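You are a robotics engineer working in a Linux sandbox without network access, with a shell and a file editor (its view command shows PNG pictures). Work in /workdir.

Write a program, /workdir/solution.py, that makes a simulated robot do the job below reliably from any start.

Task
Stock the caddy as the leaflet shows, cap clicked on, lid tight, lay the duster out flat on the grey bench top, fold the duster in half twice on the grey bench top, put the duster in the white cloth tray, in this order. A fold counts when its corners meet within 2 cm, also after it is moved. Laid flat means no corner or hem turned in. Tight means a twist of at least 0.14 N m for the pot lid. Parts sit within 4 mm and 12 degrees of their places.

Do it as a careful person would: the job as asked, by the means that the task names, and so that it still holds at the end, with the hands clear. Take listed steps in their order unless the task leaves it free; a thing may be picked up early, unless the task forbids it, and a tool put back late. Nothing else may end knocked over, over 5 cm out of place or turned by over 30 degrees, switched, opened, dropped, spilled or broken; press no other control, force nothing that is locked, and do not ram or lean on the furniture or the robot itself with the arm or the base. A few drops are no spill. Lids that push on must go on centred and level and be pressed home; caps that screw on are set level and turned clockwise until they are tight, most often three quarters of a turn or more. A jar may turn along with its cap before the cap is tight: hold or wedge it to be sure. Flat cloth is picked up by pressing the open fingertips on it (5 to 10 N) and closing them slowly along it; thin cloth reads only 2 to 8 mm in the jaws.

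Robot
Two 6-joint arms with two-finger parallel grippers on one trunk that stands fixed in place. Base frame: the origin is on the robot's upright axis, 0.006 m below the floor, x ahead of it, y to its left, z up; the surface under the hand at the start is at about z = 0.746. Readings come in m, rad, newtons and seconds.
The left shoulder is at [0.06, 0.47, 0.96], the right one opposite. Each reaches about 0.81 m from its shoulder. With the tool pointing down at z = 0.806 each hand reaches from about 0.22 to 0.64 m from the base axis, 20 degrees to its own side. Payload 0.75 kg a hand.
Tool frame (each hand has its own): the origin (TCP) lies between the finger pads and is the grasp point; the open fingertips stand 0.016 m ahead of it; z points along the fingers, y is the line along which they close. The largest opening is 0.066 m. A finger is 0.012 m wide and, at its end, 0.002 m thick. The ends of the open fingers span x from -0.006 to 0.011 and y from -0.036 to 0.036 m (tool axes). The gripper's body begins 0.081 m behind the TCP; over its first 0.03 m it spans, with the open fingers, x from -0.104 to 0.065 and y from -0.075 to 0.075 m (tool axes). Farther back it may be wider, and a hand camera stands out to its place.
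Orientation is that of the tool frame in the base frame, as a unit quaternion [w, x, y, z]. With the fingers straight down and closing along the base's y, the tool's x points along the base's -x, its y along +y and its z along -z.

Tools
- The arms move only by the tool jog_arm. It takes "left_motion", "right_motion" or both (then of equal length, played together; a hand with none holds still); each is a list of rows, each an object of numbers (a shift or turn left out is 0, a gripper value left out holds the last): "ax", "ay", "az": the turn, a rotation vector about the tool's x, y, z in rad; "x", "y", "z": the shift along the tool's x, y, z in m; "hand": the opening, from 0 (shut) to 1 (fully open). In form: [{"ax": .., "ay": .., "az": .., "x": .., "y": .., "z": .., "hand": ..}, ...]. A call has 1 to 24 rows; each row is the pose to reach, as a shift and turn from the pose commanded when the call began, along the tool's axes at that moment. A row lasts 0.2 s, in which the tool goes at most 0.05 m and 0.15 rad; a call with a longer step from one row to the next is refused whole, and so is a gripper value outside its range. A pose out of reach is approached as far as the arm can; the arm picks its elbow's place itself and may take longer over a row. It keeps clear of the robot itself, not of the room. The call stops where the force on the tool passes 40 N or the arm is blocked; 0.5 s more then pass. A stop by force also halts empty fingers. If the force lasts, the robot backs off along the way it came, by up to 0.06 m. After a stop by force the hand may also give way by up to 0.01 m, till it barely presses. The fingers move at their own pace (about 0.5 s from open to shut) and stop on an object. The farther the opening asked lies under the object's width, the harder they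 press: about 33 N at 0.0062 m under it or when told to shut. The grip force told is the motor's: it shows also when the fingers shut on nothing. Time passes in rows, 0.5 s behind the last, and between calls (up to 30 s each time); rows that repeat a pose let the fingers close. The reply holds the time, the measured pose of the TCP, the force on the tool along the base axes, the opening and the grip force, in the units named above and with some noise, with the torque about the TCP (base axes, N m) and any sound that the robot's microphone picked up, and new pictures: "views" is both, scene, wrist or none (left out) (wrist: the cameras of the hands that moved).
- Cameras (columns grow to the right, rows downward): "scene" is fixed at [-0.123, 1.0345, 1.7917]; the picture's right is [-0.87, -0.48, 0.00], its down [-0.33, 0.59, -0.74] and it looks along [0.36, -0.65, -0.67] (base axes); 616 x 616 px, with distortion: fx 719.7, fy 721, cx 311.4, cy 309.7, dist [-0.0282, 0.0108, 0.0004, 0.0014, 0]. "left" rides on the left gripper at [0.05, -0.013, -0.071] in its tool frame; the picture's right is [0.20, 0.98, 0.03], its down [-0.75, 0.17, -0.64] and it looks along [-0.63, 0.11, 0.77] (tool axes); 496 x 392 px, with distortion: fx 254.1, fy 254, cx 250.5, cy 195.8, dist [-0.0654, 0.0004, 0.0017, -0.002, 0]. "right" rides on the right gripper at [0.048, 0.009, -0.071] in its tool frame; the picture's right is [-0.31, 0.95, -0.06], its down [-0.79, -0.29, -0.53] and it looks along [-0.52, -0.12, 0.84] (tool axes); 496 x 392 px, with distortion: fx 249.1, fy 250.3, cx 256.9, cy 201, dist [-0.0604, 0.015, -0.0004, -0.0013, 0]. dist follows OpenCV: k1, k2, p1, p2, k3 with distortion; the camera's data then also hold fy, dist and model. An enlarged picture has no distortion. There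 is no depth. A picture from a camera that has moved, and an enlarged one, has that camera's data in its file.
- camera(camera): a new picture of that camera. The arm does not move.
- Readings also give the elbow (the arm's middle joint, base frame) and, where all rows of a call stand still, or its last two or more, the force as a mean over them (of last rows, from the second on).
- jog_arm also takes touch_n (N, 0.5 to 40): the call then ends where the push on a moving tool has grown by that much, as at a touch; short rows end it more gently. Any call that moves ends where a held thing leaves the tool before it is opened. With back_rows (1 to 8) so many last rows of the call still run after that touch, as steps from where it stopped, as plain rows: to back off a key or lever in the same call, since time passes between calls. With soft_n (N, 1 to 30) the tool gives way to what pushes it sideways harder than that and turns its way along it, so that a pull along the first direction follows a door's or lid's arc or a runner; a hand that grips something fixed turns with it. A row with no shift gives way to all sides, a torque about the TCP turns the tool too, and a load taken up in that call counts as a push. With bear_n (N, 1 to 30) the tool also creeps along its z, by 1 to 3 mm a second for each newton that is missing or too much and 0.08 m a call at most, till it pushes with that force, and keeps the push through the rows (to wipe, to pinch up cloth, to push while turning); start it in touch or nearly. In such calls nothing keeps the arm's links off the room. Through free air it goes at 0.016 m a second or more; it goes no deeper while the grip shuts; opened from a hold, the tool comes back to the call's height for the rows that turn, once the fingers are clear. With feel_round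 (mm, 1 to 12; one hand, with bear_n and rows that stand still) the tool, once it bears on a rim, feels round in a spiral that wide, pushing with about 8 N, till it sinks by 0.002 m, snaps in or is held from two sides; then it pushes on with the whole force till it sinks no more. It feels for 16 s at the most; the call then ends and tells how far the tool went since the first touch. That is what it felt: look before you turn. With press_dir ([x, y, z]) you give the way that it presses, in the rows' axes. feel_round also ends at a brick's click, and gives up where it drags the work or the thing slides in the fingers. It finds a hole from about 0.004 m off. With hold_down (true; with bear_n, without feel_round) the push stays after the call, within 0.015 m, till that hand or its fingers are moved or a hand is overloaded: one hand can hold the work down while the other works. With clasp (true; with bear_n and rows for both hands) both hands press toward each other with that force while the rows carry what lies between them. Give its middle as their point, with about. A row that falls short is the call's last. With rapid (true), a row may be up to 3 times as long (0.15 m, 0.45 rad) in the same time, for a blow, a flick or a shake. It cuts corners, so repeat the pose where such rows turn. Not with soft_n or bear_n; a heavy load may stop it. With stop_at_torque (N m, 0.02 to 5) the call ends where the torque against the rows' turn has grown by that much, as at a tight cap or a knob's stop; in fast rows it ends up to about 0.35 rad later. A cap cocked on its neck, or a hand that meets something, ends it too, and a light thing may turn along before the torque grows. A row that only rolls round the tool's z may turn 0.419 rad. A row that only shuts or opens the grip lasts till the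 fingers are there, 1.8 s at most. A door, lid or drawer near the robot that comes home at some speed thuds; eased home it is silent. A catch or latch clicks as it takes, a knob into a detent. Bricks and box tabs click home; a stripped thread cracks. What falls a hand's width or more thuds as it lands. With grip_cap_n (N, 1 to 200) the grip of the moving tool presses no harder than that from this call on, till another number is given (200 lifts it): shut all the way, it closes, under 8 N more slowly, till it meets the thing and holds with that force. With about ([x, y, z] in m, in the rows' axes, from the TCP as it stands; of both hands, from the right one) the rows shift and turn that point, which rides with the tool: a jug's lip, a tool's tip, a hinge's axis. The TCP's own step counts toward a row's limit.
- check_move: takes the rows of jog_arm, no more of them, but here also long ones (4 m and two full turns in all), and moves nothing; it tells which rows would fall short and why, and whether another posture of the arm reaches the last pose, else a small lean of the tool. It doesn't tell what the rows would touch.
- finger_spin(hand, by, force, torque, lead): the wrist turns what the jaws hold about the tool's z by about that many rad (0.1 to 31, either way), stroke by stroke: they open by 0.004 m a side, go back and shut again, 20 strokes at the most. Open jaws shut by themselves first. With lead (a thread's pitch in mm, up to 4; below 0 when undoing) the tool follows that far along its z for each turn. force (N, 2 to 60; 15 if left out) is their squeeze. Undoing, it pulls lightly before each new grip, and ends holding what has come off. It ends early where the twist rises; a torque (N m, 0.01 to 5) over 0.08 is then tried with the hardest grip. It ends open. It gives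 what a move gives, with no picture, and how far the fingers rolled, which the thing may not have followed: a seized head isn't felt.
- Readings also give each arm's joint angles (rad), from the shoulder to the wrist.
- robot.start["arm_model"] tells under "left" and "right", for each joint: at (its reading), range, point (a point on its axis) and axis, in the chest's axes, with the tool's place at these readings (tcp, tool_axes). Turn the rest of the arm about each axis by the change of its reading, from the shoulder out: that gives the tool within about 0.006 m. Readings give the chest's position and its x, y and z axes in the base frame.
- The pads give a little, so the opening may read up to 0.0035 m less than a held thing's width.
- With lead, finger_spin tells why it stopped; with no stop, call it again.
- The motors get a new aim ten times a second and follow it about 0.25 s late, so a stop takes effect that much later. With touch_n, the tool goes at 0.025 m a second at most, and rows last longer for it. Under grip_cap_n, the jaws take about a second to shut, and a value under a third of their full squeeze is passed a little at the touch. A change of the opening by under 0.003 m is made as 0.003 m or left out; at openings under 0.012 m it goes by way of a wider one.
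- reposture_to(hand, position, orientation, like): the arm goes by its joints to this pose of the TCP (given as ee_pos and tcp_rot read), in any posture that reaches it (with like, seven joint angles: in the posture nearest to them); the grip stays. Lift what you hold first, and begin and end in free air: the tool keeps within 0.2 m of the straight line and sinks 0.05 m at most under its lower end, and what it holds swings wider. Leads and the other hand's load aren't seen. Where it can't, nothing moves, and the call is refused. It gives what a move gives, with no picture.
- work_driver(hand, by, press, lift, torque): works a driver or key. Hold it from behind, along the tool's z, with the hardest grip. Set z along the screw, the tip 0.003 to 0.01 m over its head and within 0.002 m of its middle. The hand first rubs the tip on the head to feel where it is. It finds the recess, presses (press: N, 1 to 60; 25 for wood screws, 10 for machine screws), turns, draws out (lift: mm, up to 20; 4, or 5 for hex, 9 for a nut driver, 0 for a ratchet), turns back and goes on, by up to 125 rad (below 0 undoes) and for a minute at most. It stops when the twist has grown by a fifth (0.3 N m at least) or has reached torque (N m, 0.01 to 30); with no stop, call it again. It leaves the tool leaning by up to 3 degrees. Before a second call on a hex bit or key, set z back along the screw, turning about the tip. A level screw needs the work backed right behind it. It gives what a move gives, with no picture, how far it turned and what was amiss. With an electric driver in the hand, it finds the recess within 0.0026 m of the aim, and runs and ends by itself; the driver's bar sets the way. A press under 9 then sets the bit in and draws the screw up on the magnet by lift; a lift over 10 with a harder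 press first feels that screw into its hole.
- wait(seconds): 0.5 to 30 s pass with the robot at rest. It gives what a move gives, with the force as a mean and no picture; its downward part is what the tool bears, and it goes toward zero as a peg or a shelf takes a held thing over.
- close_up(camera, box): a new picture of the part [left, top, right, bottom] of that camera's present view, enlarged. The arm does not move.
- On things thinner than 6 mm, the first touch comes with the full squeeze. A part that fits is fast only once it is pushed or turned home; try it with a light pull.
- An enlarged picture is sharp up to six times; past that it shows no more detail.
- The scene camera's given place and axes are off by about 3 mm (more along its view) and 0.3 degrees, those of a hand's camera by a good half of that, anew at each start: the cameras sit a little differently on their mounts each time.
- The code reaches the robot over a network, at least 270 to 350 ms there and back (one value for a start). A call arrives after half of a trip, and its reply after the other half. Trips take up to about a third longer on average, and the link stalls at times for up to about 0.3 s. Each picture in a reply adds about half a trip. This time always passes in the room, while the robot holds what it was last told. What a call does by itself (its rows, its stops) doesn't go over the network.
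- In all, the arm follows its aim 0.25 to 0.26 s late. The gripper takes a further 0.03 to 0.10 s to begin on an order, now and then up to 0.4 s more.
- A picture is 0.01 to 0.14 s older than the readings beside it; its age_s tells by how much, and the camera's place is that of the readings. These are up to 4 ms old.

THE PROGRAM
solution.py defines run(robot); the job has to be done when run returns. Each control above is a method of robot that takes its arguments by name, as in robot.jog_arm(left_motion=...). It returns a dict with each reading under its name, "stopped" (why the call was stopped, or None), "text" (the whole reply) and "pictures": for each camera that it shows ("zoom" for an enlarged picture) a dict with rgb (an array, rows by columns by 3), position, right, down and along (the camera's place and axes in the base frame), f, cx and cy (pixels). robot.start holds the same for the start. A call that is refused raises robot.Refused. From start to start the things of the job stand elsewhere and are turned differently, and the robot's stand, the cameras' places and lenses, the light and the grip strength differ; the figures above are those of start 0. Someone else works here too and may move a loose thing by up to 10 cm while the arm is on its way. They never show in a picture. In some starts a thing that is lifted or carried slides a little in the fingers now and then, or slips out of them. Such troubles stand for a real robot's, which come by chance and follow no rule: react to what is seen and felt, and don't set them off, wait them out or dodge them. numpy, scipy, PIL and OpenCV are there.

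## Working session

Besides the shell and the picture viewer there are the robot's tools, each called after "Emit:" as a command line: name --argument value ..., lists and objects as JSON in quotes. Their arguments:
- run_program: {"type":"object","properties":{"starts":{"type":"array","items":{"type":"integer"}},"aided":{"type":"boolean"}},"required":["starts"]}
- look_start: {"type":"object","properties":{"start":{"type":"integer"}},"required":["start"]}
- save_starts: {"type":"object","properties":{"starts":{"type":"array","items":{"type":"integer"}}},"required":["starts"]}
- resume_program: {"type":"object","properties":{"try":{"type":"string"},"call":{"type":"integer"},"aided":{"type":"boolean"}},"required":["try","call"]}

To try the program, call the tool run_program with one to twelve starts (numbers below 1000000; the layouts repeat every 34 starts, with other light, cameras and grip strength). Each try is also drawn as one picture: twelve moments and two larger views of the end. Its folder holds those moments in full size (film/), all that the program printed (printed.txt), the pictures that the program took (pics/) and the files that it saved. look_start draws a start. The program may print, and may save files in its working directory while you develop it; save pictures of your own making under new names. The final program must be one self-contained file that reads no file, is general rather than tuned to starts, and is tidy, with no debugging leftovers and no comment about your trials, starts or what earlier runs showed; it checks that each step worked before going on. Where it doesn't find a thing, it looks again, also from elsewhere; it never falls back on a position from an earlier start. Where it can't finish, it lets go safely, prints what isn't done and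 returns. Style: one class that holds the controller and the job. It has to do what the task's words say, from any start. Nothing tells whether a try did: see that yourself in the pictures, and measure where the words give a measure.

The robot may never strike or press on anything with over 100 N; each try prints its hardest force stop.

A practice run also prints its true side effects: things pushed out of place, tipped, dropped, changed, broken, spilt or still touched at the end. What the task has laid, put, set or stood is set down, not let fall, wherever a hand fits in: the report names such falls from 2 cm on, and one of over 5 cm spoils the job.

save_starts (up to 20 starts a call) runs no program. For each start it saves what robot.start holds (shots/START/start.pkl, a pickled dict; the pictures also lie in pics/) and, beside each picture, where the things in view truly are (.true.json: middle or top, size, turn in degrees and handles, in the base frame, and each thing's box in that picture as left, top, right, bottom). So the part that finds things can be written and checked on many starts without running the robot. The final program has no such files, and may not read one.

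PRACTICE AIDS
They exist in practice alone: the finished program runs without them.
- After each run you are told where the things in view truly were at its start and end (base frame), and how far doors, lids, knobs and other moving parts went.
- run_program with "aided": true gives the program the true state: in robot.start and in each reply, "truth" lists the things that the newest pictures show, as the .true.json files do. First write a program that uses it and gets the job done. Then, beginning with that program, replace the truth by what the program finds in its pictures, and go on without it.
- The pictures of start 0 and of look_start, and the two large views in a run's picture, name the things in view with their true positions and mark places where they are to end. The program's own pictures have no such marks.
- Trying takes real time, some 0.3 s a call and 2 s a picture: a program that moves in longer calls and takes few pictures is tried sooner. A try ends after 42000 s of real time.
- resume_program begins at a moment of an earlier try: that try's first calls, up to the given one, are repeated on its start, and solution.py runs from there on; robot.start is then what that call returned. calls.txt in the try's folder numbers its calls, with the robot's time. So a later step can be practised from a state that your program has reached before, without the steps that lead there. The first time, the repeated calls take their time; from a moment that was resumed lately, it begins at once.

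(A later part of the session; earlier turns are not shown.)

```bash
cd /workdir; tmp/n.sh '024*' 'FAILED|MARK (cal|stocked)|>> .*stop|RESYNC|twist 2|stroke|Error' 150
```

```text
== 024_start12
[57 92.1] MARK cal real 78 cpu 9
[158 264.7] stroke 20 0.0
[210 377.1] twist 2.0 -0.19 0.58 [ 6.4 -3.9 2.1] [-0.09, 0.47, 0.58] 0.0459 33.1
[290 539.2] FAILED stock ('rod',) the rod is stuck
[323 605.2] FAILED stock ('rod',) the rod is stuck
[347 655.2] FAILED stock ('rod',) the rod is stuck
[372 697.5] FAILED stock ('stone',) the jaws missed the stone
[387 725.4] >> jog_arm stopped in row 1 (right hand): the force on the tool passed its limit at 50 N (the readings are from after the stop); the comma
[388 727.1] >> jog_arm None | stops so far: 1, the hardest at 50 N
[389 731.3] >> jog_arm None | stops so far: 1, the hardest at 50 N
[390 734.9] >> jog_arm None | stops so far: 1, the hardest at 50 N
[391 738.3] >> jog_arm None | stops so far: 1, the hardest at 50 N
[394 740.9] >> jog_arm None | stops so far: 1, the hardest at 50 N
[395 742.7] >> jog_arm None | stops so far: 1, the hardest at 50 N
[396 744.1] >> jog_arm None | stops so far: 1, the hardest at 50 N
[397 745.4] >> jog_arm None | stops so far: 1, the hardest at 50 N
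[397 745.4] FAILED stock ('stone',) the jaws missed the stone
[398 747.2] >> wait None | stops so far: 1, the hardest at 50 N
[399 748.5] >> jog_arm None | stops so far: 1, the hardest at 50 N
[400 750.4] >> jog_arm None | stops so far: 1, the hardest at 50 N
[400 750.4] RESYNC left [ 0.61 45.1 10.77 -7.53 -1.43 0.48]
[401 752.6] >> jog_arm None | stops so far: 1, the hardest at 50 N
[402 758.0] >> jog_arm None | stops so far: 1, the hardest at 50 N
[403 759.6] >> jog_arm None | stops so far: 1, the hardest at 50 N
[404 764.3] >> jog_arm None | stops so far: 1, the hardest at 50 N
[407 766.9] >> jog_arm None | stops so far: 1, the hardest at 50 N
[408 768.7] >> jog_arm None | stops so far: 1, the hardest at 50 N
[409 770.1] >> jog_arm None | stops so far: 1, the hardest at 50 N
[410 771.4] >> jog_arm None | stops so far: 1, the hardest at 50 N
[410 771.4] FAILED stock ('stone',) the jaws missed the stone
[411 773.2] >> wait None | stops so far: 1, the hardest at 50 N
[412 774.4] >> jog_arm None | stops so far: 1, the hardest at 50 N
[413 776.2] >> jog_arm None | stops so far: 1, the hardest at 50 N
[414 778.3] >> jog_arm None | stops so far: 1, the hardest at 50 N
[415 783.7] >> jog_arm None | stops so far: 1, the hardest at 50 N
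[416 785.3] >> jog_arm None | stops so far: 1, the hardest at 50 N
[417 790.0] >> jog_arm None | stops so far: 1, the hardest at 50 N
[420 792.5] >> jog_arm None | stops so far: 1, the hardest at 50 N
[421 794.4] >> jog_arm None | stops so far: 1, the hardest at 50 N
[422 795.8] >> jog_arm None | stops so far: 1, the hardest at 50 N
[423 797.2] >> jog_arm None | stops so far: 1, the hardest at 50 N
[423 797.2] FAILED stock ('stone',) the jaws missed the stone
 raise RuntimeError(trouble)
RuntimeError: the jaws missed the stone
== 024_start15
[55 95.7] MARK cal real 79 cpu 8
[159 285.3] stroke 15 0.45
[162 290.7] RESYNC left [ -1.69 -0.09 47.7 -5.45 -20.09 7.88]
[211 390.1] >> jog_arm stopped in row 15 (left hand): the torque grew by the amount asked; the commanded pose is now the measured one | stopped in row
[229 426.0] twist 2.0 -0.19 0.09 [ 8.8 -4.9 -1. ] [-0.02, 0.07, 0.09] 0.046 24.0
[238 444.8] twist 2.0 0.21 0.52 [-12. 3.3 4.1] [0.57, -0.41, 0.52] 0.0455 23.1
[287 546.1] >> jog_arm stopped in row 5 (right hand): the held thing left the tool; the commanded pose is now the measured one | heard: thud / stopped
[287 546.1] FAILED stock ('rod',) stopped in row 5 (right hand): the held thing left the tool; the commanded pose is now the measured one
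[301 575.3] FAILED stock ('rod',) the jaws missed the rod
[316 604.5] >> jog_arm stopped in row 3 (right hand): the held thing left the tool; the commanded pose is now the measured one | stopped in row 3 (rig
[316 604.5] FAILED stock ('rod',) stopped in row 3 (right hand): the held thing left the tool; the commanded pose is now the measured one
[331 632.5] >> jog_arm stopped in row 3 (right hand): the held thing left the tool; the commanded pose is now the measured one | stopped in row 3 (rig
[331 632.5] FAILED stock ('rod',) stopped in row 3 (right hand): the held thing left the tool; the commanded pose is now the measured one
 raise RuntimeError(trouble)
RuntimeError: stopped in row 3 (right hand): the held thing left the tool; the commanded pose is now the measured one
== 024_start2
[71 119.8] MARK cal real 100 cpu 11
[184 316.7] stroke 20 0.0
[236 440.1] >> jog_arm stopped in row 10 (left hand): the torque grew by the amount asked; the commanded pose is now the measured one | stopped in row
[236 440.1] twist 2.0 -0.19 0.24 [-4.6 4.1 -0.5] [-0.28, -0.09, -0.07] 0.0454 32.4
[245 457.9] twist 2.0 -0.19 0.53 [ 5.8 -6.9 3.5] [-0.03, 0.44, 0.53] 0.0458 32.6
[254 474.5] FAILED stock ('brush',) the brush was not found
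[283 547.7] RESYNC left [ 0.18 16.98 -25.78 -9.09 21.79 8.2 ]
[348 671.4] FAILED stock ('stone',) the stone can't be taken this way
[354 684.2] FAILED stock ('stone',) the stone can't be taken this way
[358 692.3] FAILED stock ('stone',) the stone is out of reach
[361 696.3] FAILED stock ('stone',) the stone is out of reach
 raise RuntimeError(trouble)
RuntimeError: the stone is out of reach
== 024_start21
[56 87.6] MARK cal real 79 cpu 10
[158 255.4] stroke 20 0.0
[210 378.6] twist 2.0 -0.19 0.32 [ 7.8 -3.6 1.7] [-0.28, 0.16, 0.32] 0.0454 31.5
[219 397.6] twist 2.0 -0.19 0.37 [ 6.2 -3.3 1.5] [-0.31, 0.21, 0.37] 0.0459 32.9
[268 504.6] >> jog_arm stopped in row 24 (right hand): the held thing left the tool; the commanded pose is now the measured one | heard: thud / stoppe
[268 504.6] FAILED stock ('rod',) stopped in row 24 (right hand): the held thing left the tool; the commanded pose is now the measured one
[314 592.8] >> jog_arm stopped in row 1 (right hand): the force on the tool passed its limit at 65 N (the readings are from after the stop); the comma
[314 592.8] FAILED stock ('stone',) the jaws missed the stone
[315 594.6] >> wait None | stops so far: 1, the hardest at 65 N
[316 595.7] >> jog_arm None | stops so far: 1, the hardest at 65 N
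[317 596.9] >> jog_arm None | stops so far: 1, the hardest at 65 N
[318 599.8] >> jog_arm None | stops so far: 1, the hardest at 65 N
[319 604.5] >> jog_arm None | stops so far: 1, the hardest at 65 N
[321 608.2] >> jog_arm None | stops so far: 1, the hardest at 65 N
[323 614.1] >> jog_arm None | stops so far: 1, the hardest at 65 N
[325 616.2] >> jog_arm None | stops so far: 1, the hardest at 65 N
[326 617.9] >> jog_arm None | stops so far: 1, the hardest at 65 N
[327 619.3] >> jog_arm None | stops so far: 1, the hardest at 65 N
[328 620.5] >> jog_arm stopped in row 1 (right hand): the force on the tool passed its limit at 54 N (the readings are from after the stop); the comma
[329 622.2] >> jog_arm None | stops so far: 2, the hardest at 65 N
[330 628.8] >> jog_arm None | stops so far: 2, the hardest at 65 N
[331 632.2] >> jog_arm None | stops so far: 2, the hardest at 65 N
[332 635.7] >> jog_arm None | stops so far: 2, the hardest at 65 N
[332 635.7] RESYNC left [ -5.36 50.73 35.29 8.84 0.36 -15.08]
[335 638.3] >> jog_arm None | stops so far: 2, the hardest at 65 N
[336 640.2] >> jog_arm None | stops so far: 2, the hardest at 65 N
[337 641.8] >> jog_arm None | stops so far: 2, the hardest at 65 N
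[338 643.1] >> jog_arm None | stops so far: 2, the hardest at 65 N
[339 644.3] >> jog_arm None | stops so far: 2, the hardest at 65 N
[340 646.2] >> jog_arm None | stops so far: 2, the hardest at 65 N
[341 649.0] >> jog_arm None | stops so far: 2, the hardest at 65 N
[342 652.8] >> jog_arm None | stops so far: 2, the hardest at 65 N
[343 654.4] >> jog_arm None | stops so far: 2, the hardest at 65 N
[346 657.1] >> jog_arm None | stops so far: 2, the hardest at 65 N
[347 658.5] >> jog_arm None | stops so far: 2, the hardest at 65 N
[348 660.2] >> jog_arm None | stops so far: 2, the hardest at 65 N
[349 661.9] >> jog_arm None | stops so far: 2, the hardest at 65 N
[350 663.6] >> jog_arm None | stops so far: 2, the hardest at 65 N
[351 665.5] >> jog_arm None | stops so far: 2, the hardest at 65 N
[352 667.4] >> jog_arm None | stops so far: 2, the hardest at 65 N
[354 670.0] >> jog_arm None | stops so far: 2, the hardest at 65 N
[355 670.0] MARK stocked real 600 cpu 41
== 024_start29
[53 92.1] MARK cal real 78 cpu 9
[155 271.1] stroke 20 0.0
[207 387.7] >> jog_arm stopped in row 17 (left hand): the torque grew by the amount asked; the commanded pose is now the measured one | stopped in row
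[207 387.7] twist 2.0 -0.19 0.24 [-3.5 0.2 -1.1] [-0.01, 0.01, 0.09] 0.0459 32.7
[216 406.6] >> jog_arm stopped in row 14 (left hand): the torque grew by the amount asked; the commanded pose is now the measured one | stopped in row
[216 406.6] twist 2.0 -0.19 0.24 [-3.8 -0.1 -1.5] [-0.21, -0.11, -0.04] 0.0459 32.9
[323 617.8] MARK stocked real 551 cpu 33
== 024_start9
[75 125.5] MARK cal real 100 cpu 9
[144 243.9] FAILED stock ('cap',) the jaws missed the cap
[152 257.5] FAILED stock ('cap',) the cap is out of reach
[155 264.1] FAILED stock ('cap',) the cap is out of reach
[158 268.6] FAILED stock ('cap',) the cap is out of reach
 raise RuntimeError(trouble)
RuntimeError: the cap is out of reach
```

```bash
cd /workdir && sed -i "s/'right joints'))/'right joints', 'stops so far', 'stopped in'))/" dev/harness.py && tmp/n.sh '024_start1[25]' ' (bar|sight|pick (brush|rod|stone)|closed right|meet|FAILED)' 130;  tmp/n.sh '024_start2*' ' (bar|sight|pick (brush|rod|stone)|closed right|meet|FAILED)' 130
```

```text
== 024_start12
[219 392.3] bar brush 0.6242 ([4.8, -1.3, -2.5], -56.0, 90)
[219 392.3] bar rod 0.6373 ([4.5, -0.1, -1.5], 121.0, 90)
[219 392.3] bar stone 0.642 ([4.8, -0.9, -1.5], 32.0, 99)
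[221 402.4] sight brush 0.699 ([4.7, 0.6, -2.6], -56.0, 90)
[224 407.6] pick brush [-0.31 0.28 -0.1 ] lean 0.0413 play 0.016 room 0.3436
[225 408.8] closed right brush 0.013
[231 421.9] meet 0.5535 [-0.67 0.15 -0.68] [ 0.16 -0.9 0.03] ([2.0, -0.4, 0.1], 58.0, 54)
[253 459.3] sight rod 0.6372 ([4.5, 0.2, -1.9], 121.0, 90)
[256 464.7] pick rod [-0.13 -0.27 1.2 ] lean 0.037 play 0.016 room 0.3211
[257 465.9] closed right rod 0.0128
[263 479.6] meet 0.5533 [-1.25 0.45 0.2 ] [ 0.46 0.49 31.95] ([2.0, -0.4, -1.0], 63.0, 64)
[290 539.2] FAILED stock ('rod',) the rod is stuck
[323 605.2] FAILED stock ('rod',) the rod is stuck
[347 655.2] FAILED stock ('rod',) the rod is stuck
[368 691.7] sight stone 0.4911 ([4.4, -2.3, 5.6], -9.0, 90)
[370 695.2] >> jog_arm None | right hand out of reach, approached as far as the arm can: row 2 (row 2: the arm would meet the robo
[371 696.2] >> jog_arm None | right hand out of reach, approached as far as the arm can: row 1 (row 1: the arm would meet the robo
[371 696.2] pick stone [-0.62 -0.02 17.65] lean 0.2396 play 0.016 room 0.0591
[372 697.5] closed right stone 0.0
[372 697.5] FAILED stock ('stone',) the jaws missed the stone
[381 713.3] bar stone 0.6684 ([5.0, -2.2, -2.6], -9.0, 90)
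[383 719.1] sight stone 0.6807 ([5.2, -2.2, -2.7], -9.0, 90)
[386 724.3] pick stone [ 0.33 -0.95 2.73] lean 0.1961 play 0.016 room 0.1806
[387 725.4] closed right stone 0.0109
[393 738.3] meet 0.4339 [-8.18 0.23 3.79] [0.86 5.06 2.12] ([81.2, 307.2, 91.6], -8.0, 90)
[397 745.4] FAILED stock ('stone',) the jaws missed the stone
[406 764.3] meet 0.4129 [-1.21 1.84 4.52] [ 2.36 -1.71 3.16] ([81.9, 308.8, 94.8], -8.0, 90)
[410 771.4] FAILED stock ('stone',) the jaws missed the stone
[419 790.0] meet 0.4113 [-2.2 1.49 3.84] [ 2.34 -0.95 4.19] ([81.5, 309.0, 94.5], -8.0, 90)
[423 797.2] FAILED stock ('stone',) the jaws missed the stone
== 024_start15
[247 461.6] bar brush 0.5208 ([4.3, -3.1, -3.0], 135.0, 90)
[247 461.6] bar rod 0.6109 ([5.3, -3.3, -4.5], 136.0, 90)
[247 461.6] bar stone 0.6909 ([5.0, -2.3, -1.0], 161.0, 90)
[249 474.1] sight brush 0.6803 ([4.6, -3.3, -1.2], 135.0, 90)
[252 479.5] pick brush [-1.45 -0.66 -0.38] lean 0.0935 play 0.016 room 0.1022
[253 480.7] closed right brush 0.013
[258 493.3] meet 0.55 [ 2.67 -0.87 -0.16] [-0.42 -3.9 -1.51] ([1.1, -1.7, 0.6], 43.0, 55)
[281 534.9] sight rod 0.7031 ([3.7, -2.6, -2.3], 139.0, 90)
[284 540.2] pick rod [ 0.38 -0.3 0.96] lean 0.0348 play 0.016 room 0.4101
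[285 541.5] closed right rod 0.013
[287 546.1] FAILED stock ('rod',) stopped in row 5 (right hand): the held thing left the tool; the commanded pose is now the measu
[295 558.8] bar rod 0.622 ([3.9, -1.4, -1.4], 124.0, 86)
[297 564.1] sight rod 0.616 ([4.0, -1.0, -0.6], 124.0, 86)
[300 569.4] pick rod [-1.81 -0.03 0.77] lean 0.1248 play 0.016 room 0.6021
[301 575.3] closed right rod 0.0189
[301 575.3] FAILED stock ('rod',) the jaws missed the rod
[309 590.4] bar rod 0.6052 ([5.1, -1.6, -1.5], 122.0, 86)
[311 595.3] sight rod 0.663 ([4.6, -1.0, -0.7], 122.0, 86)
[314 601.3] pick rod [ 2.57 -0.38 8.58] lean 0.2067 play 0.016 room 0.5831
[315 602.6] closed right rod 0.0097
[316 604.5] FAILED stock ('rod',) stopped in row 3 (right hand): the held thing left the tool; the commanded pose is now the measu
[324 618.6] bar rod 0.5729 ([4.4, -1.7, -0.8], 121.0, 86)
[326 624.0] sight rod 0.627 ([4.1, -1.4, -0.2], 121.0, 86)
[329 629.3] pick rod [ 2.08 -0.17 6.97] lean 0.0982 play 0.016 room 0.6038
[330 630.6] closed right rod 0.0103
[331 632.5] FAILED stock ('rod',) stopped in row 3 (right hand): the held thing left the tool; the commanded pose is now the measu
== 024_start2
[254 474.5] bar brush 0.3274 ([4.2, -2.4, 1.0], -113.0, 96)
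[254 474.5] bar rod 0.5819 ([5.4, -2.7, -3.9], -119.0, 90)
[254 474.5] bar stone 0.6742 ([5.0, -3.4, -0.7], 64.0, 98)
[254 474.5] FAILED stock ('brush',) the brush was not found
[262 496.6] bar brush 0.3318 ([3.8, -2.2, 0.9], -113.0, 96)
[264 505.1] sight brush 0.4085 ([4.2, -1.7, 0.4], -113.0, 96)
[267 510.4] pick brush [ 0.86 -0.27 0.35] lean 0.1364 play 0.01 room 0.303
[268 511.7] closed right brush 0.0134
[274 526.0] meet 0.5611 [1.05 0.04 0.15] [ 0.05 -0.48 3.74] ([0.9, -0.8, -0.2], -66.0, 37)
[306 586.3] sight rod 0.6116 ([4.2, -2.3, -3.2], 80.0, 90)
[309 591.8] pick rod [ 0.14 -0.21 4.35] lean 0.1398 play 0.016 room 0.2422
[310 593.0] closed right rod 0.0125
[317 611.0] meet 0.4478 [-5.78 -0.93 0.7 ] [-0.07 3.57 29.87] ([0.5, 0.1, -0.4], 34.0, 114)
[348 671.4] sight stone 0.6671 ([5.1, -2.9, -2.4], 64.0, 97)
[348 671.4] FAILED stock ('stone',) the stone can't be taken this way
[354 684.2] sight stone 0.7558 ([4.5, -2.8, -1.6], 64.0, 97)
[354 684.2] FAILED stock ('stone',) the stone can't be taken this way
[358 692.3] FAILED stock ('stone',) the stone is out of reach
[361 696.3] FAILED stock ('stone',) the stone is out of reach
== 024_start21
[228 413.3] bar brush 0.4211 ([1.2, -0.4, -2.0], 83.0, 90)
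[228 413.3] bar rod 0.7575 ([-0.3, -1.0, -1.9], 93.0, 90)
[228 413.3] bar stone 0.7213 ([-0.1, -1.2, -1.0], 56.0, 90)
[230 426.9] sight brush 0.5244 ([0.6, -2.0, -1.5], 83.0, 90)
[233 432.1] pick brush [ 0.77 -0.13 -0.03] lean 0.0151 play 0.016 room 0.482
[234 433.4] closed right brush 0.0127
[240 448.5] meet 0.5641 [-2.3 -0.07 0.3 ] [-0.07 2.36 -0.12] ([0.5, -0.4, 1.2], 84.0, 65)
[262 489.6] sight rod 0.7346 ([-0.0, -1.0, -1.5], 94.0, 90)
[265 494.7] pick rod [-0.48 0.71 2.69] lean 0.0629 play 0.016 room 0.2929
[266 496.0] closed right rod 0.0127
[268 504.6] FAILED stock ('rod',) stopped in row 24 (right hand): the held thing left the tool; the commanded pose is now the meas
[277 521.9] bar rod 0.7644 ([0.3, -0.2, -2.6], 173.0, 90)
[280 531.6] sight rod 0.779 ([0.2, 0.4, -1.9], 173.0, 90)
[283 536.6] pick rod [-0.02 2.77 3.9 ] lean 0.2184 play 0.016 room -0.0015
[284 537.9] closed right rod 0.0127
[289 547.5] meet 0.4934 [-0.85 0.09 0.36] [-0.86 -1.06 30.76] ([0.5, 0.4, 1.6], 150.0, 121)
[310 586.4] sight stone 0.8039 ([1.3, -0.8, -0.5], 56.0, 90)
[313 591.7] pick stone [ 0.72 -0.41 4.26] lean 0.2836 play 0.016 room 0.115
[314 592.8] closed right stone 0.0221
[314 592.8] FAILED stock ('stone',) the jaws missed the stone
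[322 608.2] bar stone 0.8358 ([-0.3, -1.8, -1.1], 23.0, 90)
[324 614.1] sight stone 0.8016 ([0.1, -1.1, -1.0], 23.0, 90)
[327 619.3] pick stone [-0.02 -1. 1.93] lean 0.0545 play 0.016 room 0.178
[328 620.5] closed right stone 0.0109
[334 635.7] meet 0.8404 [-2.41 -0.54 0.08] [-0.21 1.44 1.01] ([0.4, -0.7, 1.2], 65.0, 123)
== 024_start29
[225 421.3] bar brush 0.5864 ([-5.3, 0.4, 1.1], -90.0, 90)
[225 421.3] bar rod 0.724 ([-4.6, 0.9, -3.1], 78.0, 90)
[225 421.3] bar stone 0.7402 ([-6.1, -1.3, -0.8], 68.0, 90)
[228 437.5] sight brush 0.6239 ([-7.3, -0.9, -2.0], -90.0, 90)
[231 442.8] pick brush [-0.2 1.22 4.46] lean 0.2463 play 0.016 room 0.316
[232 444.1] closed right brush 0.0133
[239 463.2] meet 0.4921 [-2.64 0.18 -2.52] [0.4 0.48 2.12] ([-3.0, 1.7, -0.3], 104.0, 63)
[260 500.5] sight rod 0.7104 ([-5.7, 1.2, -1.6], 77.0, 90)
[263 505.8] pick rod [ 1.66 -0.46 1.6 ] lean 0.0167 play 0.016 room 0.4569
[264 507.1] closed right rod 0.0129
[269 518.3] meet 0.4045 [2.31 0.16 0.29] [-0.69 -2.3 32.3 ] ([-3.4, 1.0, -1.2], 82.0, 118)
[291 558.4] sight stone 0.7297 ([-5.8, -0.2, -1.3], 12.0, 90)
[294 563.8] pick stone [-0.35 0.79 1.95] lean 0.0459 play 0.016 room 0.3389
[295 565.1] closed right stone 0.0107
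[300 576.5] meet 0.8114 [-2.13 -0.06 2.18] [-0.15 1.59 -2.33] ([-1.9, 0.3, -0.9], 17.0, 117)
```

```bash
cd /workdir && python3 tmp/mont.py tmp/a.png 5 360 $(ls runs/024_start12/fit_*_stone.jpg runs/024_start21/fit_*_stone.jpg runs/024_start2/fit_*_stone.jpg runs/024_start15/fit_*_rod.jpg runs/024_start21/fit_*_rod.jpg | grep -E '[0-9]_(stone|rod)')
```

```text
(no output)
```

View /workdir/tmp/a.png

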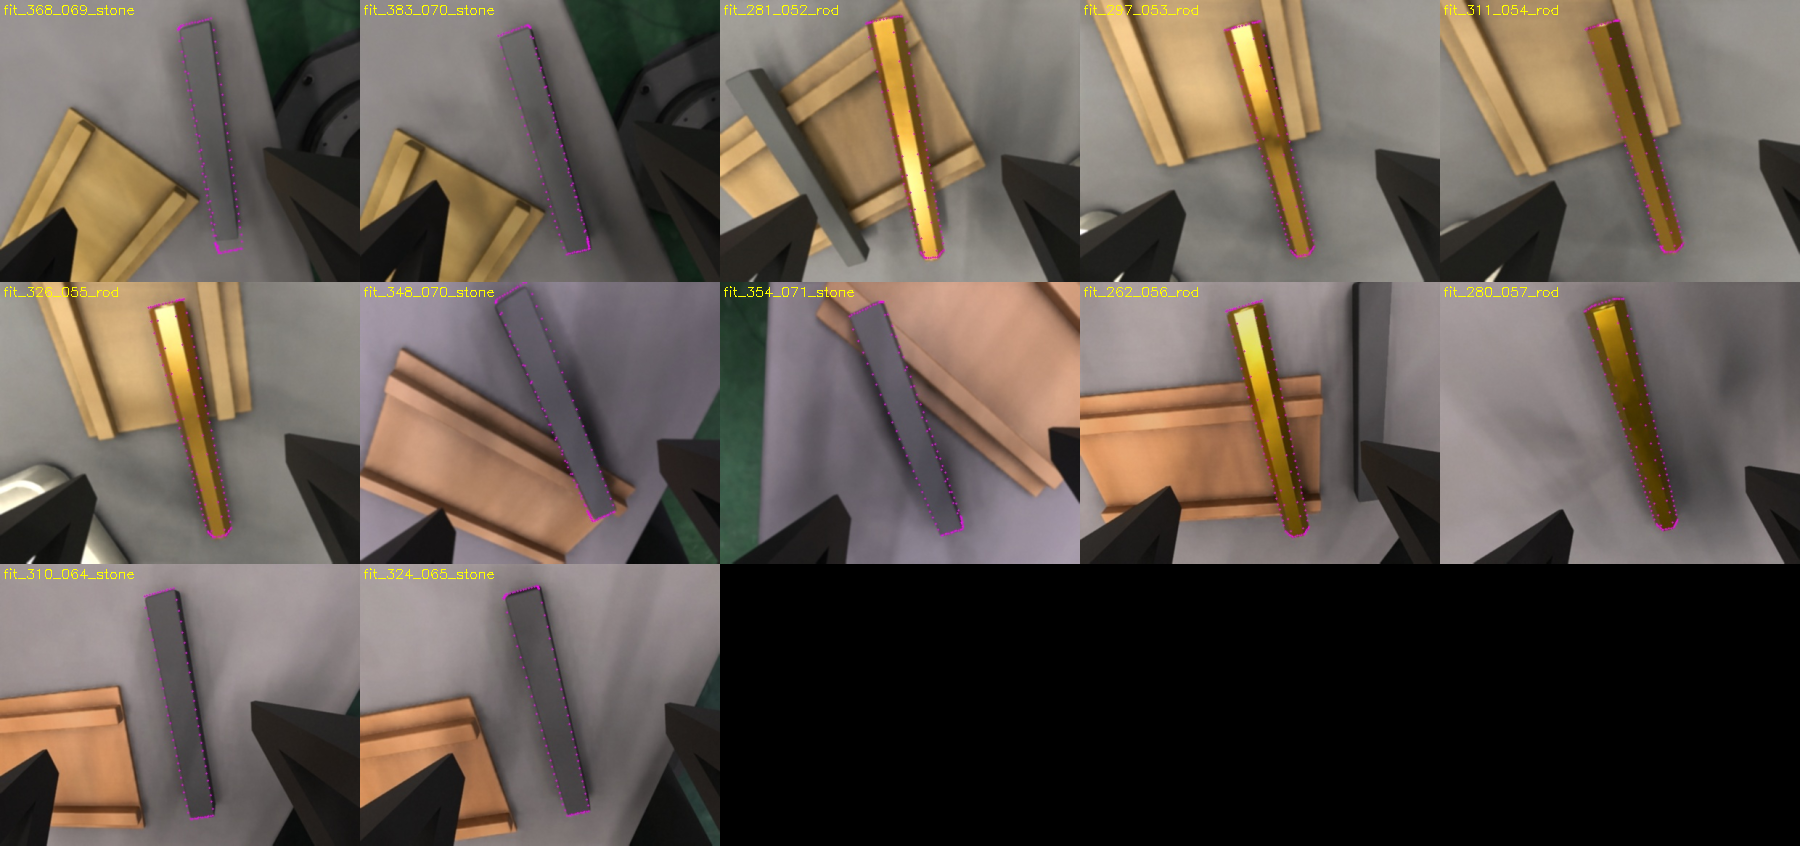

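```bash
cd /workdir && tmp/n.sh '024_start12' '^\[(27[0-9]|28[0-9]|29[0-9]|30[0-9]|35[0-9]|36[0-7]) ' 150 | grep -v track; grep -m1 "would meet" runs/024_start12/notes.txt; python3 tmp/mont.py tmp/a.png 5 360 runs/024_start12/fit_*held_rod.jpg runs/024_start12/fit_*seat_rod.jpg runs/024_start2/fit_264*
```

```text
== 024_start12
[275 503.7] load rod polish 0.2717 [ 3.3 -3.38 -1.51]
[275 503.7] fit [0.28 0.45] [ 3.23 -3.43 -1.4 ] [-1.46 -2.11 24.34] ([1.8, -1.2, -0.6], -55.0, 1)
[277 507.9] over [-0.4 -0.1 2.07]
[278 509.5] down [ 1.62 -0.56 -1.12] [1.8 0.1 7.6]
[279 512.6] down [ 2.45 -0.83 -1.49] [-1. -0.1 8.1]
[280 515.7] down [ 2.19 -0.98 -2.04] [ 2.1 -1.4 6.3]
[281 517.3] sink [ 5.53 -2.44 20.54] [ 2.1 -1.5 11.6]
[283 521.9] sink [ 6.39 -3.29 20.13] [ 5.9 -2.3 14.4]
[285 526.7] sink [ 6.39 -3.27 19.53] [ 2. 0.3 12.5]
[287 531.5] sink [ 7.25 -3.37 19.05] [ 0.1 0. 11.4]
[289 536.1] sink [ 7.28 -3.54 18.55] [ 1.1 0. 11.9]
[290 539.2] FAILED stock ('rod',) the rod is stuck
[297 547.2] load rod polish 0.2893 [-3.95 -2.15 3.83]
[297 547.2] fit [0.27 0.56] [-4.01 -2.26 4.4 ] [-0.81 2.93 32.02] ([1.3, -3.1, 0.0], -57.0, 7)
[299 551.4] over [0.45 1.24 2.55]
[300 553.0] down [1.38 0.2 0.09] [ 1.6 -0.8 5.4]
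[301 556.1] down [ 1.18 -0.93 0.04] [-2.7 1.9 3.2]
[302 559.1] down [ 1.36 -0.47 -0.03] [ 2.7 -1.5 7.5]
[303 562.2] down [ 1.83 -4.8 -0.66] [ 0.7 -0.6 -0.2]
[304 565.2] down [ 0.89 -3.55 -1.12] [-0.3 0.4 3.5]
[307 566.7] load rod polish 0.2832 [ 4.88 -0.04 -0.9 ]
[307 566.7] fit [0.31 0.5 ] [ 4.77 -0.29 -0.95] [-1.79 -1.97 26.56] ([2.2, -2.0, -1.4], -57.0, 3)
[309 570.8] over [1.93 1.52 4.1 ]
[354 663.5] load rod polish 0.2879 [-1.39 -0.38 4.87]
[354 663.5] fit [0.32 0.5 ] [-1.29 -0.31 4.86] [ 0.84 0.28 -1.52] ([2.1, -3.8, 0.1], -58.0, 8)
[356 667.7] over [0.85 1.02 3.93]
[357 669.5] down [1.66 0.51 0.12] [-0.8 0.7 9.2]
[358 672.5] down [ 2.05 -1.08 -0.22] [1.6 1. 7.8]
[359 675.5] down [ 1.67 -1.45 -0.41] [-0.6 0.3 5.1]
[360 678.6] down [ 3.5 -4.19 -1.08] [ 1.4 -0.7 5.8]
[361 681.6] down [-0.48 -3.56 -5.24] [-2. 0.9 -0.2]
[362 683.3] sink [-1.33 -2.62 8.53] [ 0.1 -1. 0.9]
[363 684.9] sink [-0.95 -2.53 -0.18] [ 1. -2.2 1.5]
[366 688.1] seat rod 0.2573 [ 0.68 -0.19 -0.64] 0.7791 ([-1.0, -0.4, 0.0], -60.0, 0)
[366 688.1] MARK rod real 652 cpu 32
[370 695.2]    >> jog_arm None | right hand out of reach, approached as far as the arm can: row 2 (row 2: the arm would meet the robot's body; short by 0.005 m and 0.0 rad)
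```

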